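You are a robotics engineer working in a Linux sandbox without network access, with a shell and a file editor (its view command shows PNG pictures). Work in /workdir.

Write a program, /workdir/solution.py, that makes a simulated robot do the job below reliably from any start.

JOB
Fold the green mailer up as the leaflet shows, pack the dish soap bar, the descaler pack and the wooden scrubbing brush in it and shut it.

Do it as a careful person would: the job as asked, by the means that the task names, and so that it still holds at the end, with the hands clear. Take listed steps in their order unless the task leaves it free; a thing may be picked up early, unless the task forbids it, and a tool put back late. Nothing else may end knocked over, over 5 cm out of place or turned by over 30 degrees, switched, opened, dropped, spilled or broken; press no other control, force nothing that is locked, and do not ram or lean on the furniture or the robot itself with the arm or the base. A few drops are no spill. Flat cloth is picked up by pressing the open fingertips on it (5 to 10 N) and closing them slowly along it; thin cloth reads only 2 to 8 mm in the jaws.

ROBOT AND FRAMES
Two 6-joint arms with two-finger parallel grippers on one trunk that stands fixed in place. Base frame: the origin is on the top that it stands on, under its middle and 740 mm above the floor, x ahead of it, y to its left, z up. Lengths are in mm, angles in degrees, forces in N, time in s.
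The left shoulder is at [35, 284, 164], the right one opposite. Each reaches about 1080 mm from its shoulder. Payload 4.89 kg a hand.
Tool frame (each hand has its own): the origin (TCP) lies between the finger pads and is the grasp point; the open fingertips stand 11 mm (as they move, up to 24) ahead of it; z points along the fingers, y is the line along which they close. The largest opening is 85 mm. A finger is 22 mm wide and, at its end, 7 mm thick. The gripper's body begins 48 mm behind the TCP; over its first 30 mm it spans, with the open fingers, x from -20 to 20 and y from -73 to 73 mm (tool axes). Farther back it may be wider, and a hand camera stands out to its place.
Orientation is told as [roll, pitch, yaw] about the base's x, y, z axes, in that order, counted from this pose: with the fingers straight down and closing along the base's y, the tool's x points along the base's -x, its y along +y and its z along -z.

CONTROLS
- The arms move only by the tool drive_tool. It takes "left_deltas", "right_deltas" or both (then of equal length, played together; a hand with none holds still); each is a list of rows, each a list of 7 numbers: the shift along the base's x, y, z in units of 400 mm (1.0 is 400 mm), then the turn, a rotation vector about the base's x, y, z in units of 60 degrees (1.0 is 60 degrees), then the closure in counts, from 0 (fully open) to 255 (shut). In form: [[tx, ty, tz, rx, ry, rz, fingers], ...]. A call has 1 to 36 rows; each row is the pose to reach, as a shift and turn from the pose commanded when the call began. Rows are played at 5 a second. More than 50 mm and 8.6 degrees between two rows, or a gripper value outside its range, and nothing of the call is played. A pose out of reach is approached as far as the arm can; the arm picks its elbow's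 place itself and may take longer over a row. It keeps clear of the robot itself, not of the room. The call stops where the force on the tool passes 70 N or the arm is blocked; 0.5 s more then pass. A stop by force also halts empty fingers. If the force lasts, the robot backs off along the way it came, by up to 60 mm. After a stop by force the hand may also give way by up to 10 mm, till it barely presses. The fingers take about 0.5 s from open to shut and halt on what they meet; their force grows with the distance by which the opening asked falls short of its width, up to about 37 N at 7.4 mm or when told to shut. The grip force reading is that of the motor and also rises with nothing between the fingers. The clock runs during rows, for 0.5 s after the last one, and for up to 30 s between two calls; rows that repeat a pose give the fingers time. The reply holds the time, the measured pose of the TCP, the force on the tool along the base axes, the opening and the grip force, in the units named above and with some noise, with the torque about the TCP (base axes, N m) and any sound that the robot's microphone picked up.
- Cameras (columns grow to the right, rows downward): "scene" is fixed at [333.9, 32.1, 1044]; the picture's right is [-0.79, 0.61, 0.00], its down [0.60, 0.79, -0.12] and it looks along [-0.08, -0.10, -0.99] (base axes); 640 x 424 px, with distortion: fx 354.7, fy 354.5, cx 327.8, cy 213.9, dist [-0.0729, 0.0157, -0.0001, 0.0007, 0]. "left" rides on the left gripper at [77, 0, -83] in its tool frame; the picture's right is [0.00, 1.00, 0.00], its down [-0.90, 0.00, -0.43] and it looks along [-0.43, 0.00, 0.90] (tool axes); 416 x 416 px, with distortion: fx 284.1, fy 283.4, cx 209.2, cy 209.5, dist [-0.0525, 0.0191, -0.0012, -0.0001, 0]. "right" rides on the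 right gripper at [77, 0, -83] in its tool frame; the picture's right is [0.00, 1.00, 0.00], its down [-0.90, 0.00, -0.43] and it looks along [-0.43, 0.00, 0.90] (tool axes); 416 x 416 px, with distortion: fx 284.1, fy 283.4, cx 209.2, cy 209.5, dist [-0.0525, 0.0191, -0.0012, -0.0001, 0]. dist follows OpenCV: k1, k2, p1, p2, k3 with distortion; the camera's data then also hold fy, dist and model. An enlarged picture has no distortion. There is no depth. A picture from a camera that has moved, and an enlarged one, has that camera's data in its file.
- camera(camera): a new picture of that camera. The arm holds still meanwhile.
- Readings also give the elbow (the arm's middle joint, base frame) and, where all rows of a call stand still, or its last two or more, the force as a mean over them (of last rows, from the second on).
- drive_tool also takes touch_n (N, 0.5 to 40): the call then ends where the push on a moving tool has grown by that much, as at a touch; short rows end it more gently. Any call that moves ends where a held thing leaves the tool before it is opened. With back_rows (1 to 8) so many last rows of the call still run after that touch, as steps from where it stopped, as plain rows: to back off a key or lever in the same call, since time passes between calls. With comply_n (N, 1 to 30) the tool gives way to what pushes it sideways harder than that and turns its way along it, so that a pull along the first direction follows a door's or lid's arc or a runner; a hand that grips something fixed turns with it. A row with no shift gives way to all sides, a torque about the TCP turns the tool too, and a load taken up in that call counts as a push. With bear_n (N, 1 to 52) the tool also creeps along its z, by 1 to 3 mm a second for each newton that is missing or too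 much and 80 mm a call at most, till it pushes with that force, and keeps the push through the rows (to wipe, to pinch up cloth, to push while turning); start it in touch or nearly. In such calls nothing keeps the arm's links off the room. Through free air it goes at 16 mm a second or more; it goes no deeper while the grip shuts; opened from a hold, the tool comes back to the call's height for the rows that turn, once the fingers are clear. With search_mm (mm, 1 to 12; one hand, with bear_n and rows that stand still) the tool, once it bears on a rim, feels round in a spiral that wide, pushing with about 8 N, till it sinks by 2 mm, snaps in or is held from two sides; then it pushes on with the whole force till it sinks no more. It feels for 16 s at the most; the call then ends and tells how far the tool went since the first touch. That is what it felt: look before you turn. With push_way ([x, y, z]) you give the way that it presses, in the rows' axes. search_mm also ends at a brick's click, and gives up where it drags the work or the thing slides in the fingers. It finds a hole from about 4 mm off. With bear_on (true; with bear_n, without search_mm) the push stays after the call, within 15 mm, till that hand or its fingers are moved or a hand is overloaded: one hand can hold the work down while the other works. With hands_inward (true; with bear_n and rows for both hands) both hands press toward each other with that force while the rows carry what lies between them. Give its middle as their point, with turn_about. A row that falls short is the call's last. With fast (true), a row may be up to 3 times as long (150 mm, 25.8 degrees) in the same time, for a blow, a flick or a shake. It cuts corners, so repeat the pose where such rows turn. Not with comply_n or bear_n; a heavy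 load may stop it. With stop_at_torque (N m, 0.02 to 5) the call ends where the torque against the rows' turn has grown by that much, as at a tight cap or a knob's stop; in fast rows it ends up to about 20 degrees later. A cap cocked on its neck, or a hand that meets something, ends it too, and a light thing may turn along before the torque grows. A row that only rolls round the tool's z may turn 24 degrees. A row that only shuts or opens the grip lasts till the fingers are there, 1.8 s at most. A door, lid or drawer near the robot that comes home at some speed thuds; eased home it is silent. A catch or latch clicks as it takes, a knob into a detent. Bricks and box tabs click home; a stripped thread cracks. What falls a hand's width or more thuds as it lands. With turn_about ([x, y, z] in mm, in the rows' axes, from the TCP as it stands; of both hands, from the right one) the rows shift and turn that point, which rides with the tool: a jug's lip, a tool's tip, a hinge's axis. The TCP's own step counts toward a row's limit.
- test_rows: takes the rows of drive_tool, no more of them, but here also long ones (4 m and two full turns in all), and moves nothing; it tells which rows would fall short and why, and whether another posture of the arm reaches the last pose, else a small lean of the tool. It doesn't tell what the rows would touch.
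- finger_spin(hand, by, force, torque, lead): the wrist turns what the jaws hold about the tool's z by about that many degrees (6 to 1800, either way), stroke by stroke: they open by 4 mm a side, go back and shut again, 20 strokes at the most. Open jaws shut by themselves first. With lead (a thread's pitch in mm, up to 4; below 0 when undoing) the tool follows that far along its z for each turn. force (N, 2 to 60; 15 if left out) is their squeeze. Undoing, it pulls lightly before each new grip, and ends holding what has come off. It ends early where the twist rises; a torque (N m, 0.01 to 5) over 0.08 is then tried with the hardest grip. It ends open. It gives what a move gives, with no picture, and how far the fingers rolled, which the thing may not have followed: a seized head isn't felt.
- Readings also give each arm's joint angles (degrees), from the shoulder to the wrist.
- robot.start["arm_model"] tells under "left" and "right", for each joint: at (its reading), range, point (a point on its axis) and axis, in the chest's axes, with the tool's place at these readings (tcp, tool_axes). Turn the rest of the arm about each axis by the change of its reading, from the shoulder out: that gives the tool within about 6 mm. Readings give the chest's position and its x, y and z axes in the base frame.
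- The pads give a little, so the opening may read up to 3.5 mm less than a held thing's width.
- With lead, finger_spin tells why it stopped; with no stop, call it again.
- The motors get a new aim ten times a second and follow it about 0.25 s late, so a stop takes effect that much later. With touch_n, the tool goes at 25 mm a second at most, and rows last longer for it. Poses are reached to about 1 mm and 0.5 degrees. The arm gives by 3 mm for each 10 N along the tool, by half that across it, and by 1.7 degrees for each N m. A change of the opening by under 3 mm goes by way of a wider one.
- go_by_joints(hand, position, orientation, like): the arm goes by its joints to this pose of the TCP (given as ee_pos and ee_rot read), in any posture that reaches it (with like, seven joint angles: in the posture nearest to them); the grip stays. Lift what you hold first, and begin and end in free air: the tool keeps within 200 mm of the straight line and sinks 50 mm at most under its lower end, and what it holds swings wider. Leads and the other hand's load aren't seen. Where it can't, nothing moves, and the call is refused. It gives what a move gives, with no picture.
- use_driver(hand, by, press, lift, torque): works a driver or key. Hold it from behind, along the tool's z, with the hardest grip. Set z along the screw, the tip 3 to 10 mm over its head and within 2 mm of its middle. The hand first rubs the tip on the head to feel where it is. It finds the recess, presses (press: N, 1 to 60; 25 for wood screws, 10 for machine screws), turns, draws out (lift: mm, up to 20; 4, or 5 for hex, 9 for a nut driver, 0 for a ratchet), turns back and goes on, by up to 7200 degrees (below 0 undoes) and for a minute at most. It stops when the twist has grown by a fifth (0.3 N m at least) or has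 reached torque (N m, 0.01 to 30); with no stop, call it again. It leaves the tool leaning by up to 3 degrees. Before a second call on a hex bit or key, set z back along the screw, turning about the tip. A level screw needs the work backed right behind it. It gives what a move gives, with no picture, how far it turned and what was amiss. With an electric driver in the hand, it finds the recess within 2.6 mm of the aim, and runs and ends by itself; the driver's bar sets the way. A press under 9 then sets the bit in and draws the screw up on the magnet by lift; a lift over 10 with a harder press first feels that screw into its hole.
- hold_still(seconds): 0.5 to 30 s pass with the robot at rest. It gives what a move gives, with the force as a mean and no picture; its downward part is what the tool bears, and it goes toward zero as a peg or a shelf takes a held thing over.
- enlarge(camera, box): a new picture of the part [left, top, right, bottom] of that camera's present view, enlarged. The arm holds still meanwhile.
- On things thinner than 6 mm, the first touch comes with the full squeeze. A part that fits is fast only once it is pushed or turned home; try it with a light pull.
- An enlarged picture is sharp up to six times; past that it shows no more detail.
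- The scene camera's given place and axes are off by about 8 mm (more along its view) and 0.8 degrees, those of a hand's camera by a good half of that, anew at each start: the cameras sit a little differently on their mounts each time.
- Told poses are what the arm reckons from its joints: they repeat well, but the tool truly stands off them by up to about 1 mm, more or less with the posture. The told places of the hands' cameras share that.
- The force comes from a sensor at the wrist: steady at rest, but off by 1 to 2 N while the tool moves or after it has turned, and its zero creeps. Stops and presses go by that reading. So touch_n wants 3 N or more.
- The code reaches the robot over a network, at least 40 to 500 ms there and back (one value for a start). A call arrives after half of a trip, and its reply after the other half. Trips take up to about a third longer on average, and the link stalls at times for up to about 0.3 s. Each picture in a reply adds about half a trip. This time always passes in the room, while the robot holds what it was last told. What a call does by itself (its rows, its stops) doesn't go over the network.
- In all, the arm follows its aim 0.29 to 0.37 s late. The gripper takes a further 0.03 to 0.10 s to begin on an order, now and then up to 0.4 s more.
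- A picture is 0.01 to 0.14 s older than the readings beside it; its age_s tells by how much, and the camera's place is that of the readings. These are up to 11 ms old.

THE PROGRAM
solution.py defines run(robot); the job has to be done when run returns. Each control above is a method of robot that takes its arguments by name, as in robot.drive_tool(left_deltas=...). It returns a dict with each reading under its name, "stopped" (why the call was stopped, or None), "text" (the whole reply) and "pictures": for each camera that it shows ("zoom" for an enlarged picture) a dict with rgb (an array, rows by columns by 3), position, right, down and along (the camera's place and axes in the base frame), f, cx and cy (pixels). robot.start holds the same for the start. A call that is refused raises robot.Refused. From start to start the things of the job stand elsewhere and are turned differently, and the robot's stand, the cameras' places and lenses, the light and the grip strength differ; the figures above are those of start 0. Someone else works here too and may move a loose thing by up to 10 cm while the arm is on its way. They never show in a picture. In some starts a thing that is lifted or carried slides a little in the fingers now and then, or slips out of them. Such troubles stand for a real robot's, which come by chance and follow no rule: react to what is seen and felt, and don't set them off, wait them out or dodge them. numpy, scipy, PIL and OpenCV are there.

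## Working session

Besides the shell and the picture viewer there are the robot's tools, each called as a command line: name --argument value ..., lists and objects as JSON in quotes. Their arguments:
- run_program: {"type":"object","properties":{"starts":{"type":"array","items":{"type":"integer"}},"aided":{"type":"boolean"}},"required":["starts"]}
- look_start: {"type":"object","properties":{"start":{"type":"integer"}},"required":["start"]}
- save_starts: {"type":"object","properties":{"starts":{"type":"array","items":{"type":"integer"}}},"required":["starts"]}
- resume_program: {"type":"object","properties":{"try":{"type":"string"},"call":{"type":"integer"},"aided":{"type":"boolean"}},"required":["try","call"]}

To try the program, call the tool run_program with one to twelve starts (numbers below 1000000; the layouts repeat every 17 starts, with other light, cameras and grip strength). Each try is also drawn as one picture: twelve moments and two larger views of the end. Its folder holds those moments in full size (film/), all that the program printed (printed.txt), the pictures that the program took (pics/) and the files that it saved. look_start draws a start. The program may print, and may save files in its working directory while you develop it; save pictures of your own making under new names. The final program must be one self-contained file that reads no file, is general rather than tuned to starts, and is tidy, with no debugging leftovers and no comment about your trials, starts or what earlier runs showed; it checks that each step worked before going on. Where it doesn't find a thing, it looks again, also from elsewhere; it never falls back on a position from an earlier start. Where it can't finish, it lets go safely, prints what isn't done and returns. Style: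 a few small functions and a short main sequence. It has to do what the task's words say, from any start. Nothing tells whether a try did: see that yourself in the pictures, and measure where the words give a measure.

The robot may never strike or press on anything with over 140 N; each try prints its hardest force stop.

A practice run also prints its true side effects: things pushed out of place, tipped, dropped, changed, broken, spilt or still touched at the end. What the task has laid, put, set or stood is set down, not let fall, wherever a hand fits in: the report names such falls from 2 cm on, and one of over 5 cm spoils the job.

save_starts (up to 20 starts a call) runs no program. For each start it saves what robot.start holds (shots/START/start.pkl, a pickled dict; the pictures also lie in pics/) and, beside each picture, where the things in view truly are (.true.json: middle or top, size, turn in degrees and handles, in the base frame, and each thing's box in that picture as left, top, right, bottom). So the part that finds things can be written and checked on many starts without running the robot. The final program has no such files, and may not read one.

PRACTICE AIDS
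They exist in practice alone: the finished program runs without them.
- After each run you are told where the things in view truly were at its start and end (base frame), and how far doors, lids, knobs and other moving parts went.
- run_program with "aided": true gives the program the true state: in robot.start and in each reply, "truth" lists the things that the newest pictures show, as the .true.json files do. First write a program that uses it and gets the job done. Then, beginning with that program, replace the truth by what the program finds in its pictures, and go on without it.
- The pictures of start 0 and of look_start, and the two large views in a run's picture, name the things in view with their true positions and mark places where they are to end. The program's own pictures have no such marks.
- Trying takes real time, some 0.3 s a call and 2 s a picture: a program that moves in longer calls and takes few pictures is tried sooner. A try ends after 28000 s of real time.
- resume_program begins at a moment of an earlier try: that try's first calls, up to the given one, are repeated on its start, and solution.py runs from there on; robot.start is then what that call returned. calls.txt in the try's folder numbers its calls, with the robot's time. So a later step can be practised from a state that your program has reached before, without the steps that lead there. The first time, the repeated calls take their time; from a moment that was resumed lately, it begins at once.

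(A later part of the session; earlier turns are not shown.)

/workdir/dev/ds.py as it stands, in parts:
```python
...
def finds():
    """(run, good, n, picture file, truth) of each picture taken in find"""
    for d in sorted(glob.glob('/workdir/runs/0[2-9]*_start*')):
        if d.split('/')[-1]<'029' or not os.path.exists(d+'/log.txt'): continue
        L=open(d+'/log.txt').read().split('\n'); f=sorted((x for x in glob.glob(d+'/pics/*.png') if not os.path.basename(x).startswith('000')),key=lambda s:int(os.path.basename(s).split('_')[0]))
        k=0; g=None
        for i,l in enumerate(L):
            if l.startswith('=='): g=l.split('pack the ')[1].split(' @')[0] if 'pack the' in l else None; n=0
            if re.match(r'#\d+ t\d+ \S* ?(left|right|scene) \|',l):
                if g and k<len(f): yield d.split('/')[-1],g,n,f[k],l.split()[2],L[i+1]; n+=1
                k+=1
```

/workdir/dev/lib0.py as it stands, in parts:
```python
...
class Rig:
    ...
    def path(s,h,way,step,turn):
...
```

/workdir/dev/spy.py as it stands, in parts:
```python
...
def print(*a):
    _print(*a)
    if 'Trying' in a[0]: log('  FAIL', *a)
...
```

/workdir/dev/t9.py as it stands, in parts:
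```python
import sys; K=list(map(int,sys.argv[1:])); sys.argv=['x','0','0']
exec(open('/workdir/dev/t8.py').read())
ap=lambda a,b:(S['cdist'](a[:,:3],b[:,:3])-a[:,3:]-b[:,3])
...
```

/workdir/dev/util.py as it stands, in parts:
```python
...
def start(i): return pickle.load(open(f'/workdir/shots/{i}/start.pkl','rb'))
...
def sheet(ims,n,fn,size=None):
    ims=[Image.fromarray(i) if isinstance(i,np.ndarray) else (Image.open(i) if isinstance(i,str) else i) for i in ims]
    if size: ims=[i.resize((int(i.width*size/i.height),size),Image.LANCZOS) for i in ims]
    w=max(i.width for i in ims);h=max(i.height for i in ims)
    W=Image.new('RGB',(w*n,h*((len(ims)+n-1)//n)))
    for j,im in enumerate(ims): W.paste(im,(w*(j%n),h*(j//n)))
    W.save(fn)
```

run_program --starts '[51021,59548,68060,76569,85087,93608,102130,110648,119168,127686]'

```text
start 51021: the program ran to its end; ended at 835 s after 279 calls; force stops 0; side effects: none; picture: runs/051_start51021/film.png
truly, at the start (base frame, mm): green mailer middle [96.0, -198.0, 2.0], turned 57.0 degrees; dish soap bar middle [207.0, 332.0, 18.0], turned -165.0 degrees; green mailer inside top [92.0, -195.0, 3.0], turned 57.0 degrees; descaler pack middle [237.0, 191.0, 18.0], turned -170.0 degrees; wooden scrubbing brush middle [222.0, 262.0, 19.0], turned -171.0 degrees; green mailer right front ear middle [236.0, -145.0, 2.0], turned to -0.0 degrees (shut 90.0, open 0.0)
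truly, at the end (base frame, mm): green mailer left wall top middle [229.0, -191.0, 65.0], turned to 90.5 degrees (shut 90.0, open 0.0); green mailer left outer wall middle [229.0, -194.0, 33.0], turned to 89.6 degrees (shut 90.0, open 0.0); green mailer left lid wing middle [229.0, -183.0, 39.0], turned to 89.0 degrees (shut 90.0, open 0.0); green mailer left inner wall middle [229.0, -187.0, 33.0], turned to 88.9 degrees (shut 90.0, open 0.0); bread board middle [222.0, 257.0, 5.0], turned -168.0 degrees; green mailer right wall top middle [234.0, 0.0, 64.0], turned to 91.3 degrees (shut 90.0, open 0.0); green mailer front wall middle [291.0, -97.0, 33.0], turned to 88.4 degrees (shut 90.0, open 0.0); green mailer tuck flap middle [288.0, -97.0, 32.0], turned to 88.5 degrees (shut 90.0, open 0.0); green mailer lid middle [231.0, -96.0, 62.0], turned to 91.1 degrees (shut 90.0, open 0.0); green mailer right outer wall middle [234.0, 3.0, 33.0], turned to 89.6 degrees (shut 90.0, open 0.0); green mailer right lid wing middle [234.0, -8.0, 39.0], turned to 89.0 degrees (shut 90.0, open 0.0); green mailer right inner wall middle [234.0, -4.0, 33.0], turned to 88.0 degrees (shut 90.0, open 0.0); green mailer back wall middle [173.0, -94.0, 33.0], turned to 91.2 degrees (shut 90.0, open 0.0)
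truly, parts that move: green mailer right front ear turns from 90 (shut) to 0 (open) degrees: -0 at the start, -16.8 to 161.2 on the way, 89.5 at the end; green mailer right outer wall turns from 90 (shut) to 0 (open) degrees: -0 at the start, -0.2 to 90.9 on the way, 89.6 at the end; green mailer right wall top turns from 90 (shut) to 0 (open) degrees: 0 at the start, 0 to 93.9 on the way, 91.3 at the end; green mailer right back ear turns from 90 (shut) to 0 (open) degrees: 0 at the start, -6.6 to 158.4 on the way, 89.5 at the end; green mailer right inner wall turns from 90 (shut) to 0 (open) degrees: 0 at the start, 0 to 110 on the way, 88 at the end; green mailer back wall turns from 90 (shut) to 0 (open) degrees: -0 at the start, -0.1 to 138.9 on the way, 91.2 at the end; green mailer front wall turns from 90 (shut) to 0 (open) degrees: 0 at the start, 0 to 142.4 on the way, 88.4 at the end; green mailer lid turns from 90 (shut) to 0 (open) degrees: -0 at the start, -8.1 to 91.1 on the way, 91.1 at the end
Trying again: a hand was held up on its way.
The mailer is folded, packed and shut.

start 59548: the program ran to its end; ended at 684 s after 254 calls; force stops 0; side effects: none; picture: runs/051_start59548/film.png
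truly, at the start (base frame, mm): green mailer middle [279.0, -209.0, 2.0], turned 55.0 degrees; dish soap bar middle [224.0, 119.0, 18.0], turned -76.0 degrees; green mailer inside top [276.0, -207.0, 3.0], turned 55.0 degrees; descaler pack middle [366.0, 145.0, 18.0], turned -81.0 degrees; wooden scrubbing brush middle [295.0, 132.0, 19.0], turned -82.0 degrees; green mailer right front ear middle [422.0, -162.0, 2.0], turned to -0.0 degrees (shut 90.0, open 0.0); green mailer front wall middle [353.0, -261.0, 2.0], turned to 0.0 degrees (shut 90.0, open 0.0)
truly, at the end (base frame, mm): bread board middle [292.0, 138.0, 5.0], turned -83.0 degrees; green mailer left wall top middle [229.0, -190.0, 64.0], turned to 92.5 degrees (shut 90.0, open 0.0); green mailer left outer wall middle [229.0, -193.0, 33.0], turned to 89.6 degrees (shut 90.0, open 0.0); green mailer left lid wing middle [229.0, -182.0, 39.0], turned to 89.0 degrees (shut 90.0, open 0.0); green mailer left inner wall middle [229.0, -186.0, 33.0], turned to 86.8 degrees (shut 90.0, open 0.0); green mailer right wall top middle [234.0, 1.0, 64.0], turned to 92.6 degrees (shut 90.0, open 0.0); green mailer front wall middle [292.0, -96.0, 33.0], turned to 88.5 degrees (shut 90.0, open 0.0); green mailer tuck flap middle [288.0, -96.0, 32.0], turned to 88.8 degrees (shut 90.0, open 0.0); green mailer right outer wall middle [234.0, 4.0, 33.0], turned to 89.6 degrees (shut 90.0, open 0.0); green mailer lid middle [232.0, -94.0, 63.0], turned to 90.8 degrees (shut 90.0, open 0.0); green mailer right lid wing middle [234.0, -7.0, 39.0], turned to 89.0 degrees (shut 90.0, open 0.0); green mailer right inner wall middle [234.0, -3.0, 33.0], turned to 86.7 degrees (shut 90.0, open 0.0); green mailer back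 wall middle [173.0, -93.0, 33.0], turned to 91.2 degrees (shut 90.0, open 0.0)
truly, parts that move: green mailer right front ear turns from 90 (shut) to 0 (open) degrees: -0 at the start, -17.9 to 162 on the way, 89.5 at the end; green mailer front wall turns from 90 (shut) to 0 (open) degrees: 0 at the start, 0 to 142.8 on the way, 88.5 at the end; green mailer left front ear turns from 90 (shut) to 0 (open) degrees: -0 at the start, -17.9 to 161.6 on the way, 89.5 at the end; green mailer left outer wall turns from 90 (shut) to 0 (open) degrees: -0 at the start, -0 to 90.4 on the way, 89.6 at the end; green mailer right outer wall turns from 90 (shut) to 0 (open) degrees: -0 at the start, -0.2 to 90.5 on the way, 89.6 at the end; green mailer back wall turns from 90 (shut) to 0 (open) degrees: -0 at the start, -0.1 to 139.1 on the way, 91.2 at the end; green mailer left back ear turns from 90 (shut) to 0 (open) degrees: 0 at the start, -1 to 158.8 on the way, 89.5 at the end; green mailer left wall top turns from 90 (shut) to 0 (open) degrees: 0 at the start, 0 to 97 on the way, 92.5 at the end
The mailer is folded, packed and shut.

start 68060: the program ran to its end; ended at 712 s after 257 calls; force stops 0; side effects: none; picture: runs/051_start68060/film.png
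truly, at the start (base frame, mm): green mailer middle [177.0, -123.0, 2.0], turned 128.0 degrees; dish soap bar middle [208.0, 160.0, 18.0], turned -53.0 degrees; green mailer inside top [174.0, -125.0, 3.0], turned 128.0 degrees; descaler pack middle [328.0, 240.0, 18.0], turned -58.0 degrees; wooden scrubbing brush middle [268.0, 200.0, 19.0], turned -59.0 degrees; green mailer left front ear middle [322.0, -165.0, 2.0], turned to -0.0 degrees (shut 90.0, open 0.0); green mailer left inner wall middle [299.0, -281.0, 2.0], turned to 0.0 degrees (shut 90.0, open 0.0); green mailer left wall top middle [278.0, -254.0, 2.0], turned to 0.0 degrees (shut 90.0, open 0.0); bread board middle [268.0, 200.0, 5.0], turned -56.0 degrees; green mailer left outer wall middle [256.0, -226.0, 2.0], turned to -0.0 degrees (shut 90.0, open 0.0); green mailer front wall middle [249.0, -68.0, 2.0], turned to 0.0 degrees (shut 90.0, open 0.0)
truly, at the end (base frame, mm): bread board middle [268.0, 200.0, 5.0], turned -56.0 degrees; green mailer left wall top middle [230.0, -189.0, 64.0], turned to 93.3 degrees (shut 90.0, open 0.0); green mailer left outer wall middle [229.0, -192.0, 33.0], turned to 89.6 degrees (shut 90.0, open 0.0); green mailer left lid wing middle [229.0, -181.0, 39.0], turned to 89.0 degrees (shut 90.0, open 0.0); green mailer left inner wall middle [230.0, -185.0, 33.0], turned to 86.0 degrees (shut 90.0, open 0.0); green mailer right wall top middle [235.0, 1.0, 64.0], turned to 92.4 degrees (shut 90.0, open 0.0); green mailer front wall middle [292.0, -96.0, 33.0], turned to 89.1 degrees (shut 90.0, open 0.0); green mailer tuck flap middle [289.0, -96.0, 32.0], turned to 88.7 degrees (shut 90.0, open 0.0); green mailer right outer wall middle [236.0, 5.0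, 33.0], turned to 89.6 degrees (shut 90.0, open 0.0); green mailer lid middle [232.0, -94.0, 62.0], turned to 90.9 degrees (shut 90.0, open 0.0); green mailer right lid wing middle [235.0, -7.0, 39.0], turned to 89.0 degrees (shut 90.0, open 0.0); green mailer right inner wall middle [235.0, -3.0, 33.0], turned to 86.9 degrees (shut 90.0, open 0.0); green mailer back wall middle [174.0, -92.0, 33.0], turned to 91.2 degrees (shut 90.0, open 0.0)
truly, parts that move: green mailer left front ear turns from 90 (shut) to 0 (open) degrees: -0 at the start, -24.3 to 159.9 on the way, 89.5 at the end; green mailer left inner wall turns from 90 (shut) to 0 (open) degrees: 0 at the start, 0 to 107.2 on the way, 86 at the end; green mailer left wall top turns from 90 (shut) to 0 (open) degrees: 0 at the start, 0 to 98.2 on the way, 93.3 at the end; green mailer left outer wall turns from 90 (shut) to 0 (open) degrees: -0 at the start, -0 to 90.4 on the way, 89.6 at the end; green mailer front wall turns from 90 (shut) to 0 (open) degrees: 0 at the start, 0 to 145.2 on the way, 89.1 at the end; green mailer back wall turns from 90 (shut) to 0 (open) degrees: -0 at the start, -0.1 to 139.4 on the way, 91.2 at the end; green mailer right outer wall turns from 90 (shut) to 0 (open) degrees: -0 at the start, -0.2 to 90.4 on the way, 89.6 at the end; green mailer left back ear turns from 90 (shut) to 0 (open) degrees: 0 at the start, -1.1 to 163.5 on the way, 89.5 at the end
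The mailer is folded, packed and shut.

start 76569: the program ran to its end; ended at 719 s after 269 calls; force stops 0; side effects: none; picture: runs/051_start76569/film.png
truly, at the start (base frame, mm): green mailer middle [309.0, -147.0, 2.0], turned 57.0 degrees; dish soap bar middle [213.0, 258.0, 18.0], turned -134.0 degrees; green mailer inside top [306.0, -145.0, 3.0], turned 57.0 degrees; descaler pack middle [312.0, 153.0, 18.0], turned -139.0 degrees; wooden scrubbing brush middle [263.0, 206.0, 19.0], turned -140.0 degrees; green mailer right front ear middle [449.0, -93.0, 2.0], turned to -0.0 degrees (shut 90.0, open 0.0); green mailer front wall middle [385.0, -196.0, 2.0], turned to 0.0 degrees (shut 90.0, open 0.0); green mailer right wall top middle [398.0, -8.0, 2.0], turned to 0.0 degrees (shut 90.0, open 0.0); green mailer right outer wall middle [379.0, -37.0, 2.0], turned to -0.0 degrees (shut 90.0, open 0.0); green mailer right inner wall middle [416.0, 21.0, 2.0], turned to 0.0 degrees (shut 90.0, open 0.0); green mailer right back ear middle [299.0, 3.0, 2.0], turned to 0.0 degrees (shut 90.0, open 0.0); green mailer left front ear middle [319.0, -297.0, 2.0], turned to -0.0 degrees (shut 90.0, open 0.0); green mailer back wall middle [233.0, -98.0, 2.0], turned to -0.0 degrees (shut 90.0, open 0.0)
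truly, at the end (base frame, mm): green mailer left wall top middle [229.0, -191.0, 64.0], turned to 91.3 degrees (shut 90.0, open 0.0); bread board middle [263.0, 206.0, 5.0], turned -137.0 degrees; green mailer left lid wing middle [229.0, -183.0, 39.0], turned to 89.0 degrees (shut 90.0, open 0.0); green mailer left outer wall middle [229.0, -194.0, 33.0], turned to 89.6 degrees (shut 90.0, open 0.0); green mailer left inner wall middle [229.0, -187.0, 33.0], turned to 88.0 degrees (shut 90.0, open 0.0); green mailer right wall top middle [234.0, 0.0, 64.0], turned to 91.4 degrees (shut 90.0, open 0.0); green mailer front wall middle [292.0, -97.0, 33.0], turned to 88.1 degrees (shut 90.0, open 0.0); green mailer tuck flap middle [288.0, -97.0, 33.0], turned to 88.9 degrees (shut 90.0, open 0.0); green mailer lid middle [231.0, -96.0, 63.0], turned to 90.6 degrees (shut 90.0, open 0.0); green mailer right outer wall middle [234.0, 3.0, 33.0], turned to 89.6 degrees (shut 90.0, open 0.0); green mailer right lid wing middle [233.0, -8.0, 39.0], turned to 89.0 degrees (shut 90.0, open 0.0); green mailer right inner wall middle [234.0, -4.0, 33.0], turned to 88.0 degrees (shut 90.0, open 0.0); green mailer back wall middle [173.0, -94.0, 33.0], turned to 91.2 degrees (shut 90.0, open 0.0)
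truly, parts that move: green mailer right front ear turns from 90 (shut) to 0 (open) degrees: -0 at the start, -17 to 162.3 on the way, 89.5 at the end; green mailer front wall turns from 90 (shut) to 0 (open) degrees: 0 at the start, 0 to 142.5 on the way, 88.1 at the end; green mailer right wall top turns from 90 (shut) to 0 (open) degrees: 0 at the start, 0 to 94.3 on the way, 91.4 at the end; green mailer right outer wall turns from 90 (shut) to 0 (open) degrees: -0 at the start, -0.2 to 90.5 on the way, 89.6 at the end; green mailer right inner wall turns from 90 (shut) to 0 (open) degrees: 0 at the start, 0 to 108.5 on the way, 88 at the end; green mailer right back ear turns from 90 (shut) to 0 (open) degrees: 0 at the start, -6.4 to 158.4 on the way, 89.5 at the end; green mailer left front ear turns from 90 (shut) to 0 (open) degrees: -0 at the start, -17 to 162.1 on the way, 89.5 at the end; green mailer back wall turns from 90 (shut) to 0 (open) degrees: -0 at the start, -0.1 to 138.8 on the way, 91.2 at the end
Trying again: the descaler pack slipped out.
The mailer is folded, packed and shut.

start 85087: the program ran to its end; ended at 786 s after 258 calls; force stops 0; side effects: none; picture: runs/051_start85087/film.png
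truly, at the start (base frame, mm): green mailer middle [18.0, 212.0, 2.0], turned -70.0 degrees; dish soap bar middle [136.0, -255.0, 18.0], turned -64.0 degrees; green mailer inside top [22.0, 213.0, 3.0], turned -70.0 degrees; descaler pack middle [269.0, -199.0, 18.0], turned -69.0 degrees; wooden scrubbing brush middle [202.0, -227.0, 19.0], turned -70.0 degrees; mailer leaflet middle [511.0, 52.0, 133.0], turned -107.0 degrees; bread board middle [202.0, -227.0, 5.0], turned -67.0 degrees; green mailer tuck flap middle [267.0, 302.0, 2.0], turned to -0.0 degrees (shut 90.0, open 0.0); green mailer right lid wing middle [225.0, 169.0, 2.0], turned to 0.0 degrees (shut 90.0, open 0.0)
truly, at the end (base frame, mm): green mailer right wall top middle [229.0, 191.0, 64.0], turned to 91.3 degrees (shut 90.0, open 0.0); mailer leaflet middle [511.0, 52.0, 133.0], turned -107.0 degrees; green mailer right inner wall middle [229.0, 187.0, 33.0], turned to 88.0 degrees (shut 90.0, open 0.0); green mailer left wall top middle [234.0, 0.0, 64.0], turned to 91.3 degrees (shut 90.0, open 0.0); bread board middle [202.0, -227.0, 5.0], turned -67.0 degrees; green mailer front wall middle [291.0, 97.0, 33.0], turned to 88.8 degrees (shut 90.0, open 0.0); green mailer lid middle [231.0, 96.0, 62.0], turned to 91.1 degrees (shut 90.0, open 0.0); green mailer left outer wall middle [234.0, -3.0, 33.0], turned to 89.6 degrees (shut 90.0, open 0.0); green mailer left inner wall middle [234.0, 4.0, 33.0], turned to 88.0 degrees (shut 90.0, open 0.0); green mailer back wall middle [173.0, 94.0, 33.0], turned to 91.2 degrees (shut 90.0, open 0.0)
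truly, parts that move: green mailer tuck flap turns from 90 (shut) to 0 (open) degrees: -0 at the start, -29.4 to 112.2 on the way, 88.5 at the end; green mailer right lid wing turns from 90 (shut) to 0 (open) degrees: 0 at the start, 0 to 95.5 on the way, 89 at the end; green mailer back wall turns from 90 (shut) to 0 (open) degrees: -0 at the start, -0.1 to 138.9 on the way, 91.2 at the end; green mailer right back ear turns from 90 (shut) to 0 (open) degrees: 0 at the start, -1.2 to 156.5 on the way, 89.5 at the end; green mailer lid turns from 90 (shut) to 0 (open) degrees: -0 at the start, -8.6 to 91.1 on the way, 91.1 at the end; green mailer right outer wall turns from 90 (shut) to 0 (open) degrees: -0 at the start, -0 to 90.7 on the way, 89.6 at the end; green mailer right wall top turns from 90 (shut) to 0 (open) degrees: 0 at the start, 0 to 95.2 on the way, 91.3 at the end; green mailer right inner wall turns from 90 (shut) to 0 (open) degrees: 0 at the start, 0 to 108.2 on the way, 88 at the end
The mailer is folded, packed and shut.

start 93608: the program ran to its end; ended at 783 s after 257 calls; force stops 0; side effects: none; picture: runs/051_start93608/film.png
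truly, at the start (base frame, mm): green mailer middle [179.0, -128.0, 2.0], turned 124.0 degrees; dish soap bar middle [348.0, 272.0, 18.0], turned 87.0 degrees; green mailer inside top [176.0, -130.0, 3.0], turned 124.0 degrees; descaler pack middle [205.0, 287.0, 18.0], turned 82.0 degrees; wooden scrubbing brush middle [277.0, 280.0, 19.0], turned 81.0 degrees; green mailer left front ear middle [321.0, -179.0, 2.0], turned to -0.0 degrees (shut 90.0, open 0.0); green mailer front wall middle [254.0, -78.0, 2.0], turned to 0.0 degrees (shut 90.0, open 0.0); bread board middle [277.0, 280.0, 5.0], turned 84.0 degrees
truly, at the end (base frame, mm): green mailer left wall top middle [229.0, -191.0, 64.0], turned to 94.5 degrees (shut 90.0, open 0.0); bread board middle [277.0, 280.0, 5.0], turned 84.0 degrees; green mailer left lid wing middle [229.0, -183.0, 40.0], turned to 88.0 degrees (shut 90.0, open 0.0); green mailer left outer wall middle [229.0, -194.0, 33.0], turned to 89.6 degrees (shut 90.0, open 0.0); green mailer left inner wall middle [229.0, -187.0, 33.0], turned to 85.8 degrees (shut 90.0, open 0.0); green mailer right wall top middle [235.0, 0.0, 64.0], turned to 92.4 degrees (shut 90.0, open 0.0); green mailer front wall middle [292.0, -97.0, 33.0], turned to 89.1 degrees (shut 90.0, open 0.0); green mailer tuck flap middle [289.0, -97.0, 33.0], turned to 89.3 degrees (shut 90.0, open 0.0); green mailer lid middle [232.0, -95.0, 63.0], turned to 90.3 degrees (shut 90.0, open 0.0); green mailer right outer wall middle [235.0, 3.0, 33.0], turned to 89.6 degrees (shut 90.0, open 0.0); green mailer right lid wing middle [234.0, -8.0, 40.0], turned to 89.0 degrees (shut 90.0, open 0.0); green mailer right inner wall middle [235.0, -4.0, 33.0], turned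 to 87.0 degrees (shut 90.0, open 0.0); green mailer back wall middle [174.0, -94.0, 33.0], turned to 91.2 degrees (shut 90.0, open 0.0)
truly, parts that move: green mailer left front ear turns from 90 (shut) to 0 (open) degrees: -0 at the start, -23.5 to 160.2 on the way, 89.5 at the end; green mailer front wall turns from 90 (shut) to 0 (open) degrees: 0 at the start, 0 to 144.9 on the way, 89.1 at the end; green mailer left inner wall turns from 90 (shut) to 0 (open) degrees: 0 at the start, 0 to 108.4 on the way, 85.8 at the end; green mailer left wall top turns from 90 (shut) to 0 (open) degrees: 0 at the start, 0 to 98.9 on the way, 94.5 at the end; green mailer left outer wall turns from 90 (shut) to 0 (open) degrees: -0 at the start, -0 to 90.5 on the way, 89.6 at the end; green mailer back wall turns from 90 (shut) to 0 (open) degrees: -0 at the start, -0.1 to 140 on the way, 91.2 at the end; green mailer right outer wall turns from 90 (shut) to 0 (open) degrees: -0 at the start, -0.2 to 90.5 on the way, 89.6 at the end; green mailer right back ear turns from 90 (shut) to 0 (open) degrees: 0 at the start, -8.2 to 160.3 on the way, 89.5 at the end
The mailer is folded, packed and shut.

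start 102130: the program ran to its end; ended at 721 s after 254 calls; force stops 0; side effects: none; picture: runs/051_start102130/film.png
truly, at the start (base frame, mm): green mailer middle [180.0, -98.0, 2.0], turned 111.0 degrees; dish soap bar middle [262.0, 300.0, 18.0], turned 171.0 degrees; green mailer inside top [176.0, -99.0, 3.0], turned 111.0 degrees; descaler pack middle [232.0, 159.0, 18.0], turned 166.0 degrees; wooden scrubbing brush middle [247.0, 230.0, 19.0], turned 165.0 degrees; green mailer left front ear middle [306.0, -180.0, 2.0], turned to -0.0 degrees (shut 90.0, open 0.0); green mailer front wall middle [264.0, -66.0, 2.0], turned to 0.0 degrees (shut 90.0, open 0.0); green mailer right front ear middle [221.0, 47.0, 2.0], turned to -0.0 degrees (shut 90.0, open 0.0)
truly, at the end (base frame, mm): green mailer left wall top middle [227.0, -189.0, 65.0], turned to 88.2 degrees (shut 90.0, open 0.0); bread board middle [247.0, 230.0, 5.0], turned 168.0 degrees; green mailer left outer wall middle [227.0, -193.0, 33.0], turned to 89.5 degrees (shut 90.0, open 0.0); green mailer left lid wing middle [224.0, -181.0, 39.0], turned to 89.1 degrees (shut 90.0, open 0.0); green mailer left inner wall middle [227.0, -185.0, 34.0], turned to 91.1 degrees (shut 90.0, open 0.0); green mailer right wall top middle [233.0, 1.0, 65.0], turned to 89.1 degrees (shut 90.0, open 0.0); green mailer front wall middle [290.0, -96.0, 33.0], turned to 88.6 degrees (shut 90.0, open 0.0); green mailer tuck flap middle [285.0, -96.0, 32.0], turned to 85.5 degrees (shut 90.0, open 0.0); green mailer right outer wall middle [233.0, 5.0, 33.0], turned to 89.5 degrees (shut 90.0, open 0.0); green mailer lid middle [227.0, -94.0, 62.0], turned to 93.8 degrees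 (shut 90.0, open 0.0); green mailer right inner wall middle [233.0, -3.0, 34.0], turned to 90.2 degrees (shut 90.0, open 0.0); green mailer right lid wing middle [229.0, -7.0, 39.0], turned to 89.0 degrees (shut 90.0, open 0.0); green mailer back wall middle [170.0, -92.0, 33.0], turned to 88.4 degrees (shut 90.0, open 0.0)
truly, parts that move: green mailer left front ear turns from 90 (shut) to 0 (open) degrees: -0 at the start, -19.5 to 161.5 on the way, 89.5 at the end; green mailer front wall turns from 90 (shut) to 0 (open) degrees: 0 at the start, 0 to 143.4 on the way, 88.6 at the end; green mailer right front ear turns from 90 (shut) to 0 (open) degrees: -0 at the start, -19.5 to 161.6 on the way, 89.5 at the end; green mailer left inner wall turns from 90 (shut) to 0 (open) degrees: 0 at the start, 0 to 108.3 on the way, 91.1 at the end; green mailer left wall top turns from 90 (shut) to 0 (open) degrees: 0 at the start, 0 to 91.3 on the way, 88.2 at the end; green mailer left outer wall turns from 90 (shut) to 0 (open) degrees: -0 at the start, -0 to 91.5 on the way, 89.5 at the end; green mailer back wall turns from 90 (shut) to 0 (open) degrees: -0 at the start, -0.1 to 139.2 on the way, 88.4 at the end; green mailer right outer wall turns from 90 (shut) to 0 (open) degrees: -0 at the start, -0.2 to 90.7 on the way, 89.5 at the end
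The mailer is folded, packed and shut.

start 110648: the program ran to its end; ended at 710 s after 256 calls; force stops 0; side effects: none; picture: runs/051_start110648/film.png
truly, at the start (base frame, mm): green mailer middle [218.0, -169.0, 2.0], turned 56.0 degrees; dish soap bar middle [268.0, 202.0, 18.0], turned 59.0 degrees; green mailer inside top [215.0, -166.0, 3.0], turned 56.0 degrees; descaler pack middle [149.0, 283.0, 18.0], turned 54.0 degrees; wooden scrubbing brush middle [209.0, 243.0, 19.0], turned 53.0 degrees; green mailer right front ear middle [360.0, -117.0, 2.0], turned to -0.0 degrees (shut 90.0, open 0.0); green mailer right inner wall middle [329.0, -3.0, 2.0], turned to 0.0 degrees (shut 90.0, open 0.0); green mailer right wall top middle [310.0, -31.0, 2.0], turned to -0.0 degrees (shut 90.0, open 0.0); green mailer right outer wall middle [290.0, -60.0, 2.0], turned to -0.0 degrees (shut 90.0, open 0.0); green mailer front wall middle [293.0, -219.0, 2.0], turned to 0.0 degrees (shut 90.0, open 0.0)
truly, at the end (base frame, mm): green mailer left wall top middle [229.0, -189.0, 64.0], turned to 93.2 degrees (shut 90.0, open 0.0); green mailer left outer wall middle [228.0, -192.0, 33.0], turned to 89.6 degrees (shut 90.0, open 0.0); green mailer left lid wing middle [228.0, -181.0, 39.0], turned to 89.0 degrees (shut 90.0, open 0.0); green mailer left inner wall middle [229.0, -185.0, 33.0], turned to 86.1 degrees (shut 90.0, open 0.0); green mailer right wall top middle [235.0, 2.0, 64.0], turned to 92.1 degrees (shut 90.0, open 0.0); bread board middle [209.0, 243.0, 5.0], turned 56.0 degrees; green mailer front wall middle [291.0, -96.0, 33.0], turned to 89.1 degrees (shut 90.0, open 0.0); green mailer tuck flap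 middle [288.0, -95.0, 32.0], turned to 88.5 degrees (shut 90.0, open 0.0); green mailer right outer wall middle [235.0, 5.0, 33.0], turned to 89.6 degrees (shut 90.0, open 0.0); green mailer lid middle [231.0, -94.0, 62.0], turned to 91.1 degrees (shut 90.0, open 0.0); green mailer right lid wing middle [234.0, -6.0, 39.0], turned to 89.0 degrees (shut 90.0, open 0.0); green mailer right inner wall middle [235.0, -2.0, 33.0], turned to 87.2 degrees (shut 90.0, open 0.0); green mailer back wall middle [173.0, -92.0, 33.0], turned to 91.2 degrees (shut 90.0, open 0.0)
truly, parts that move: green mailer right front ear turns from 90 (shut) to 0 (open) degrees: -0 at the start, -21.4 to 159.8 on the way, 89.5 at the end; green mailer right inner wall turns from 90 (shut) to 0 (open) degrees: 0 at the start, 0 to 109.2 on the way, 87.2 at the end; green mailer right wall top turns from 90 (shut) to 0 (open) degrees: -0 at the start, -0 to 97 on the way, 92.1 at the end; green mailer right outer wall turns from 90 (shut) to 0 (open) degrees: -0 at the start, -0.2 to 90.5 on the way, 89.6 at the end; green mailer front wall turns from 90 (shut) to 0 (open) degrees: 0 at the start, 0 to 144.1 on the way, 89.1 at the end; green mailer left front ear turns from 90 (shut) to 0 (open) degrees: -0 at the start, -21.4 to 159.9 on the way, 89.5 at the end; green mailer back wall turns from 90 (shut) to 0 (open) degrees: -0 at the start, -0.1 to 138.9 on the way, 91.2 at the end; green mailer lid turns from 90 (shut) to 0 (open) degrees: -0 at the start, -7.7 to 91.1 on the way, 91.1 at the end
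The mailer is folded, packed and shut.

start 119168: the program ran to its end; ended at 749 s after 259 calls; force stops 0; side effects: none; picture: runs/051_start119168/film.png
truly, at the start (base frame, mm): green mailer middle [146.0, 243.0, 2.0], turned -110.0 degrees; dish soap bar middle [98.0, -180.0, 18.0], turned -133.0 degrees; green mailer inside top [150.0, 242.0, 3.0], turned -110.0 degrees; descaler pack middle [197.0, -285.0, 18.0], turned -138.0 degrees; wooden scrubbing brush middle [148.0, -233.0, 19.0], turned -139.0 degrees; mailer leaflet middle [551.0, -4.0, 133.0], turned -87.0 degrees; green mailer left lid wing middle [353.0, 285.0, 2.0], turned to 0.0 degrees (shut 90.0, open 0.0); green mailer tuck flap middle [395.0, 153.0, 2.0], turned to -0.0 degrees (shut 90.0, open 0.0); green mailer lid middle [315.0, 182.0, 2.0], turned to -0.0 degrees (shut 90.0, open 0.0); green mailer left back ear middle [272.0, 327.0, 2.0], turned to 0.0 degrees (shut 90.0, open 0.0); green mailer right lid wing middle [278.0, 78.0, 2.0], turned to 0.0 degrees (shut 90.0, open 0.0); green mailer back wall middle [231.0, 212.0, 2.0], turned to -0.0 degrees (shut 90.0, open 0.0)
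truly, at the end (base frame, mm): mailer leaflet middle [554.0, -5.0, 133.0], turned -88.0 degrees; green mailer right wall top middle [229.0, 192.0, 64.0], turned to 93.2 degrees (shut 90.0, open 0.0); green mailer right inner wall middle [229.0, 188.0, 33.0], turned to 86.1 degrees (shut 90.0, open 0.0); green mailer left wall top middle [235.0, 1.0, 64.0], turned to 92.5 degrees (shut 90.0, open 0.0); green mailer front wall middle [291.0, 98.0, 33.0], turned to 89.1 degrees (shut 90.0, open 0.0); green mailer tuck flap middle [288.0, 98.0, 32.0], turned to 88.7 degrees (shut 90.0, open 0.0); green mailer lid middle [232.0, 96.0, 62.0], turned to 90.9 degrees (shut 90.0, open 0.0); green mailer left outer wall middle [235.0, -2.0, 33.0], turned to 89.6 degrees (shut 90.0, open 0.0); green mailer left lid wing middle [234.0, 9.0, 39.0], turned to 89.0 degrees (shut 90.0, open 0.0); bread board middle [148.0, -233.0, 5.0], turned -136.0 degrees; green mailer back wall middle [173.0, 95.0, 33.0], turned to 91.2 degrees (shut 90.0, open 0.0)
truly, parts that move: green mailer left lid wing turns from 90 (shut) to 0 (open) degrees: 0 at the start, 0 to 95.2 on the way, 89 at the end; green mailer tuck flap turns from 90 (shut) to 0 (open) degrees: -0 at the start, -29.1 to 116.7 on the way, 88.7 at the end; green mailer lid turns from 90 (shut) to 0 (open) degrees: -0 at the start, -7.8 to 90.9 on the way, 90.9 at the end; green mailer left back ear turns from 90 (shut) to 0 (open) degrees: 0 at the start, -6.8 to 158.4 on the way, 89.5 at the end; green mailer right lid wing turns from 90 (shut) to 0 (open) degrees: 0 at the start, 0 to 99.1 on the way, 89 at the end; green mailer back wall turns from 90 (shut) to 0 (open) degrees: -0 at the start, -0.1 to 139.3 on the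 way, 91.2 at the end; green mailer left wall top turns from 90 (shut) to 0 (open) degrees: 0 at the start, 0 to 98.2 on the way, 92.5 at the end; green mailer left inner wall turns from 90 (shut) to 0 (open) degrees: 0 at the start, 0 to 109.1 on the way, 86.9 at the end
The mailer is folded, packed and shut.

start 127686: the program ran to its end; ended at 699 s after 256 calls; force stops 0; side effects: none; picture: runs/051_start127686/film.png
truly, at the start (base frame, mm): green mailer middle [273.0, -128.0, 2.0], turned 81.0 degrees; dish soap bar middle [120.0, 227.0, 18.0], turned -86.0 degrees; green mailer inside top [269.0, -127.0, 3.0], turned 81.0 degrees; descaler pack middle [264.0, 228.0, 18.0], turned -91.0 degrees; wooden scrubbing brush middle [192.0, 227.0, 19.0], turned -92.0 degrees; green mailer right front ear middle [380.0, -22.0, 2.0], turned to -0.0 degrees (shut 90.0, open 0.0); green mailer front wall middle [362.0, -142.0, 2.0], turned to 0.0 degrees (shut 90.0, open 0.0); green mailer right outer wall middle [293.0, 1.0, 2.0], turned to -0.0 degrees (shut 90.0, open 0.0); green mailer right wall top middle [299.0, 35.0, 2.0], turned to 0.0 degrees (shut 90.0, open 0.0); green mailer right inner wall middle [304.0, 69.0, 2.0], turned to 0.0 degrees (shut 90.0, open 0.0); green mailer left front ear middle [342.0, -262.0, 2.0], turned to -0.0 degrees (shut 90.0, open 0.0)
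truly, at the end (base frame, mm): green mailer left wall top middle [228.0, -189.0, 64.0], turned to 94.2 degrees (shut 90.0, open 0.0); green mailer left lid wing middle [228.0, -182.0, 39.0], turned to 88.4 degrees (shut 90.0, open 0.0); green mailer left outer wall middle [228.0, -192.0, 33.0], turned to 89.6 degrees (shut 90.0, open 0.0); green mailer left inner wall middle [228.0, -186.0, 33.0], turned to 85.8 degrees (shut 90.0, open 0.0); green mailer right wall top middle [234.0, 1.0, 64.0], turned to 92.3 degrees (shut 90.0, open 0.0); green mailer front wall middle [291.0, -96.0, 33.0], turned to 88.8 degrees (shut 90.0, open 0.0); green mailer tuck flap middle [287.0, -96.0, 33.0], turned to 88.9 degrees (shut 90.0, open 0.0); bread board middle [192.0, 227.0, 5.0], turned -89.0 degrees; green mailer right outer wall middle [234.0, 5.0, 33.0], turned to 89.6 degrees (shut 90.0, open 0.0); green mailer lid middle [231.0, -94.0, 63.0], turned to 90.7 degrees (shut 90.0, open 0.0); green mailer right lid wing middle [233.0, -7.0, 39.0], turned to 89.0 degrees (shut 90.0, open 0.0); green mailer right inner wall middle [234.0, -3.0, 33.0], turned to 87.0 degrees (shut 90.0, open 0.0); green mailer back wall middle [173.0, -92.0, 33.0], turned to 91.2 degrees (shut 90.0, open 0.0)
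truly, parts that move: green mailer right front ear turns from 90 (shut) to 0 (open) degrees: -0 at the start, -17.9 to 160.7 on the way, 89.5 at the end; green mailer front wall turns from 90 (shut) to 0 (open) degrees: 0 at the start, 0 to 142.8 on the way, 88.8 at the end; green mailer right outer wall turns from 90 (shut) to 0 (open) degrees: -0 at the start, -0.2 to 90.5 on the way, 89.6 at the end; green mailer right wall top turns from 90 (shut) to 0 (open) degrees: 0 at the start, 0 to 96.6 on the way, 92.3 at the end; green mailer right inner wall turns from 90 (shut) to 0 (open) degrees: 0 at the start, 0 to 108.8 on the way, 87 at the end; green mailer left front ear turns from 90 (shut) to 0 (open) degrees: -0 at the start, -17.9 to 161.1 on the way, 89.5 at the end; green mailer left wall top turns from 90 (shut) to 0 (open) degrees: 0 at the start, 0 to 97.4 on the way, 94.2 at the end; green mailer left inner wall turns from 90 (shut) to 0 (open) degrees: 0 at the start, 0 to 108 on the way, 85.8 at the end
The mailer is folded, packed and shut.
```

```bash
cd /workdir; cp solution.py solution_051.bak; ls runs/051_start51021 runs/051_start51021/film; python - <<'E'
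import sys,glob; sys.path.insert(0,'dev')
from util import *
ims=[]
for d in sorted(glob.glob('runs/051_*')):
    f=sorted(glob.glob(d+'/pics/*.png'))[-1]
    im=np.array(Image.open(f).convert('RGB'))[40:280,88:328]
    im=cv2.resize(im,(320,320),interpolation=cv2.INTER_CUBIC); cv2.putText(im,d.split('start')[1],(4,16),0,.6,(255,0,0),2); ims.append(im)
sheet(ims,5,'/tmp/a.png')
E
cat runs/051_start51021/printed.txt; head -30 runs/051_start51021/calls.txt | cut -c1-200; grep -v -E 'drive_tool *$|camera *$' runs/051_start51021/calls.txt | grep -i -E 'stop|block|reach' | head
```

```text
runs/051_start51021:
calls.txt
film
film.png
pics
printed.txt
solution.py

runs/051_start51021/film:
00_0s.png
01_26s.png
02_64s.png
03_91s.png
04_125s.png
05_193s.png
06_247s.png
07_349s.png
08_433s.png
09_545s.png
10_757s.png
11_835s.png
Trying again: a hand was held up on its way.
The mailer is folded, packed and shut.
1 0.2 s camera
2 7.4 s drive_tool
3 7.7 s camera
4 12.3 s drive_tool
5 12.6 s camera
6 16.5 s drive_tool
7 16.8 s camera
8 26.1 s drive_tool
9 27.9 s drive_tool
10 31.6 s drive_tool
11 31.9 s camera
12 36.3 s drive_tool
13 36.6 s camera
14 41.3 s drive_tool
15 41.6 s camera
16 45.9 s drive_tool
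17 46.2 s camera
18 53.7 s drive_tool
19 55.4 s drive_tool
20 57.9 s drive_tool
21 59.0 s drive_tool
22 62.1 s drive_tool
23 64.1 s drive_tool
24 66.2 s drive_tool
25 69.7 s drive_tool
26 75.7 s drive_tool
27 79.4 s drive_tool
28 80.9 s drive_tool
29 85.1 s drive_tool
30 85.4 s camera
```

View /tmp/a.png

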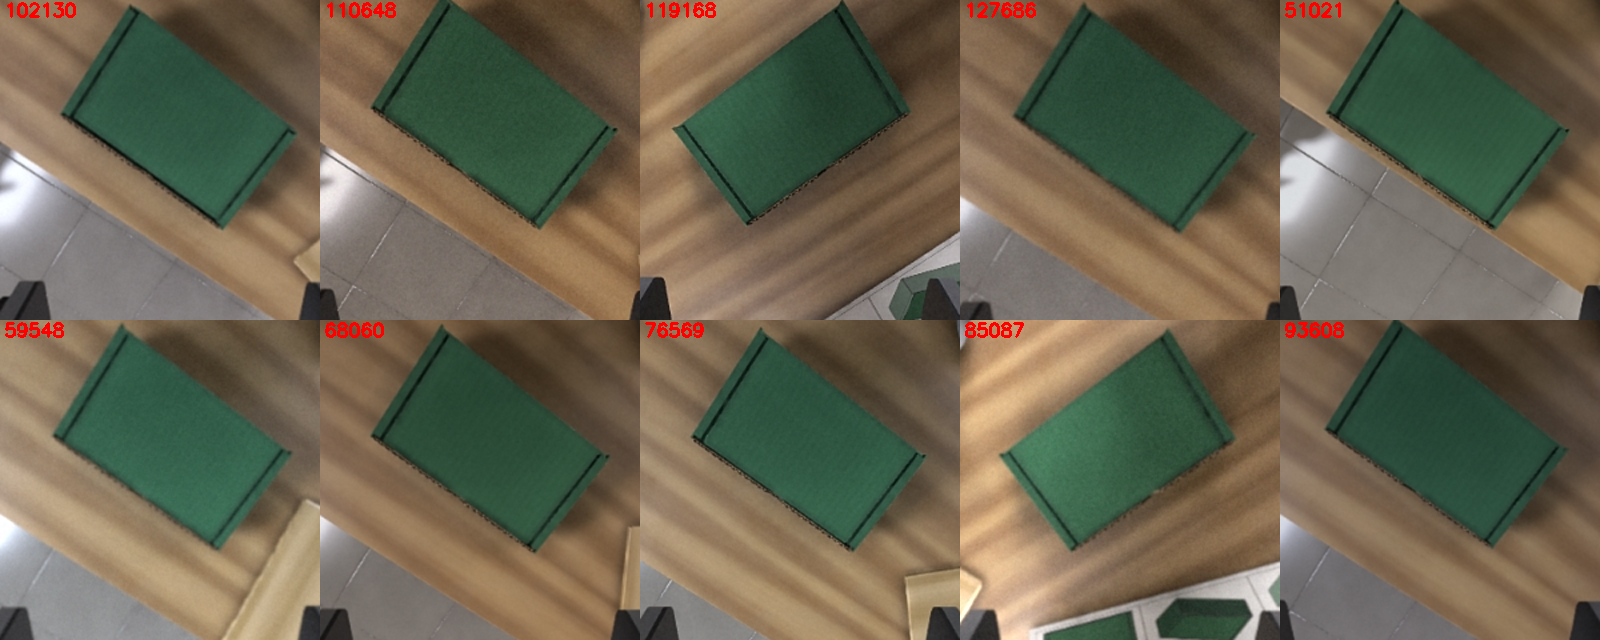

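```bash
cd /workdir; cat > inside.py <<'E'
import sys,glob; sys.path.insert(0,'/workdir/dev')
from util import *
ims=[]
for k in map(int,sys.argv[2:]):
  for d in sorted(glob.glob(f'/workdir/runs/{sys.argv[1]}_*')):
    f=sorted(glob.glob(d+'/pics/*.png'))[k]
    im=np.array(Image.open(f).convert('RGB'))[20:240,108:328]
    im=cv2.resize(im,(280,280),interpolation=cv2.INTER_CUBIC); cv2.putText(im,d.split('start')[1],(4,16),0,.6,(255,0,0),2); ims.append(im)
sheet(ims,5,'/tmp/a.png')
E
python inside.py 051 -2; for s in 51021 59548; do grep camera runs/051_start$s/calls.txt | awk '{printf "%s@%d ",$1,$2}'; echo; done
```

```text
1@0 3@7 5@12 7@16 11@31 13@36 15@41 17@46 30@85 55@180 64@217 69@234 79@278 84@297 118@381 149@460 160@494 172@537 174@540 176@545 187@581 189@585 191@589 205@642 207@646 209@649 222@691 224@695 226@698 238@736 276@827 
1@0 3@6 5@12 7@15 20@49 45@137 55@173 60@189 70@230 75@246 108@322 140@396 151@427 163@466 165@469 167@472 180@509 182@513 184@517 197@555 199@559 201@562 213@597 251@676 
```

View /tmp/a.png

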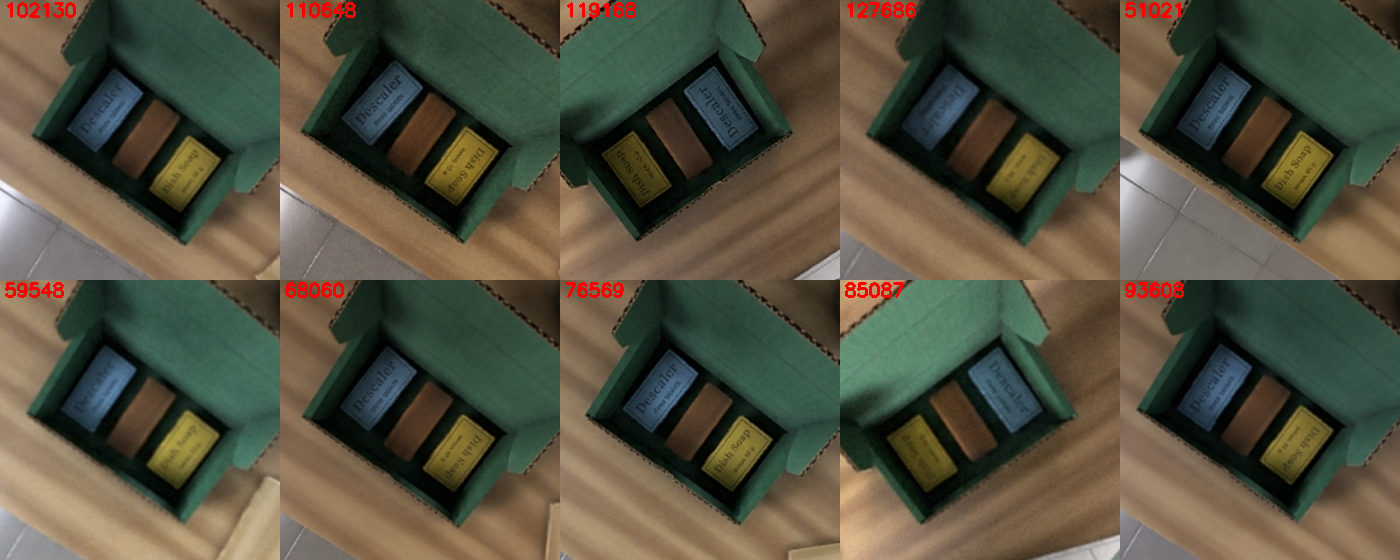

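```bash
cd /workdir; sed -n 176,205p runs/051_start51021/calls.txt | awk '{printf "%s@%s:%s ",$1,$2,substr($4,1,3)}'; echo; ls runs/051_start51021/pics | grep png | tr '\n' ' '; python - <<'E'
import sys,glob; sys.path.insert(0,'dev')
from util import *
f=sorted(glob.glob('runs/051_start51021/pics/*.png'))
sheet([f[i] for i in (18,19,21,22)],4,'/tmp/a.png')
E
```

```text
176@545.2:cam 177@553.2:dri 178@555.9:dri 179@557.0:dri 180@558.5:dri 181@560.7:dri 182@565.7:dri 183@567.8:dri 184@569.9:dri 185@578.5:dri 186@581.5:dri 187@581.8:cam 188@585.0:dri 189@585.3:cam 190@589.4:dri 191@589.6:cam 192@596.5:dri 193@599.2:dri 194@600.4:dri 195@601.9:dri 196@610.0:dri 197@615.6:dri 198@618.1:dri 199@623.4:dri 200@625.9:dri 201@630.9:dri 202@632.4:dri 203@640.6:dri 204@641.7:dri 205@642.0:cam 
000_left.png 000_right.png 000_scene.png 001_scene.png 004_left.png 006_left.png 009_left.png 015_scene.png 017_left.png 020_left.png 022_left.png 041_left.png 076_left.png 088_left.png 094_left.png 107_left.png 113_left.png 151_left.png 186_left.png 198_left.png 211_left.png 213_left.png 216_left.png 228_left.png 230_left.png 232_left.png 247_left.png 250_left.png 252_left.png 266_left.png 268_left.png 270_left.png 283_left.png 323_left.png 
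```

View /tmp/a.png

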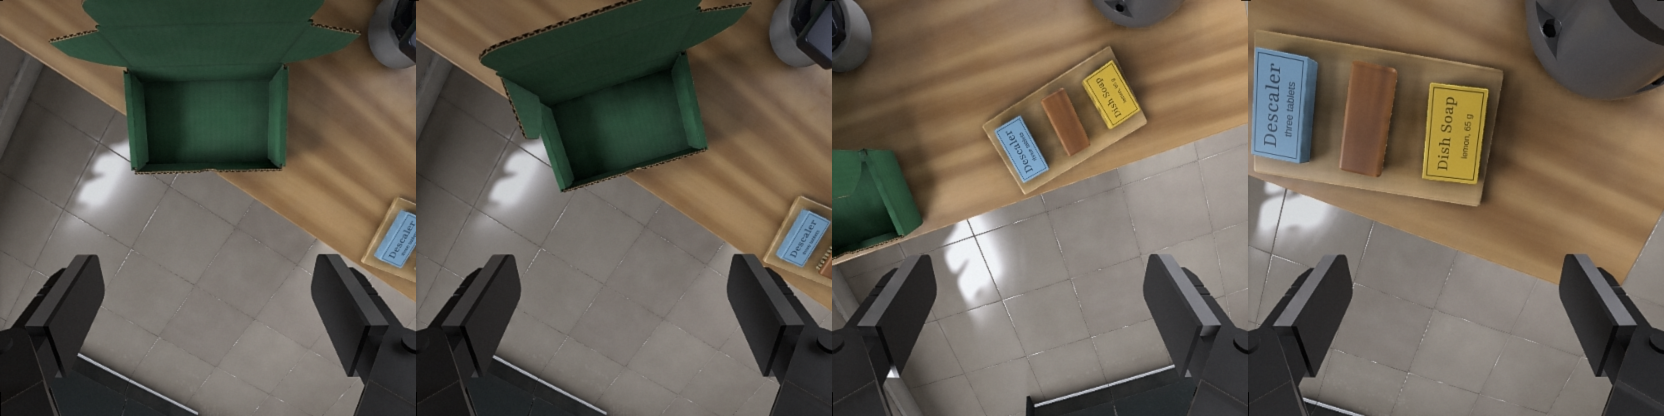

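```bash
cd /workdir; cat > solution.py <<'E'
def run(robot):
    print(robot.start["stopped"]); print(robot.start["text"])
E
```

```text
(no output)
```

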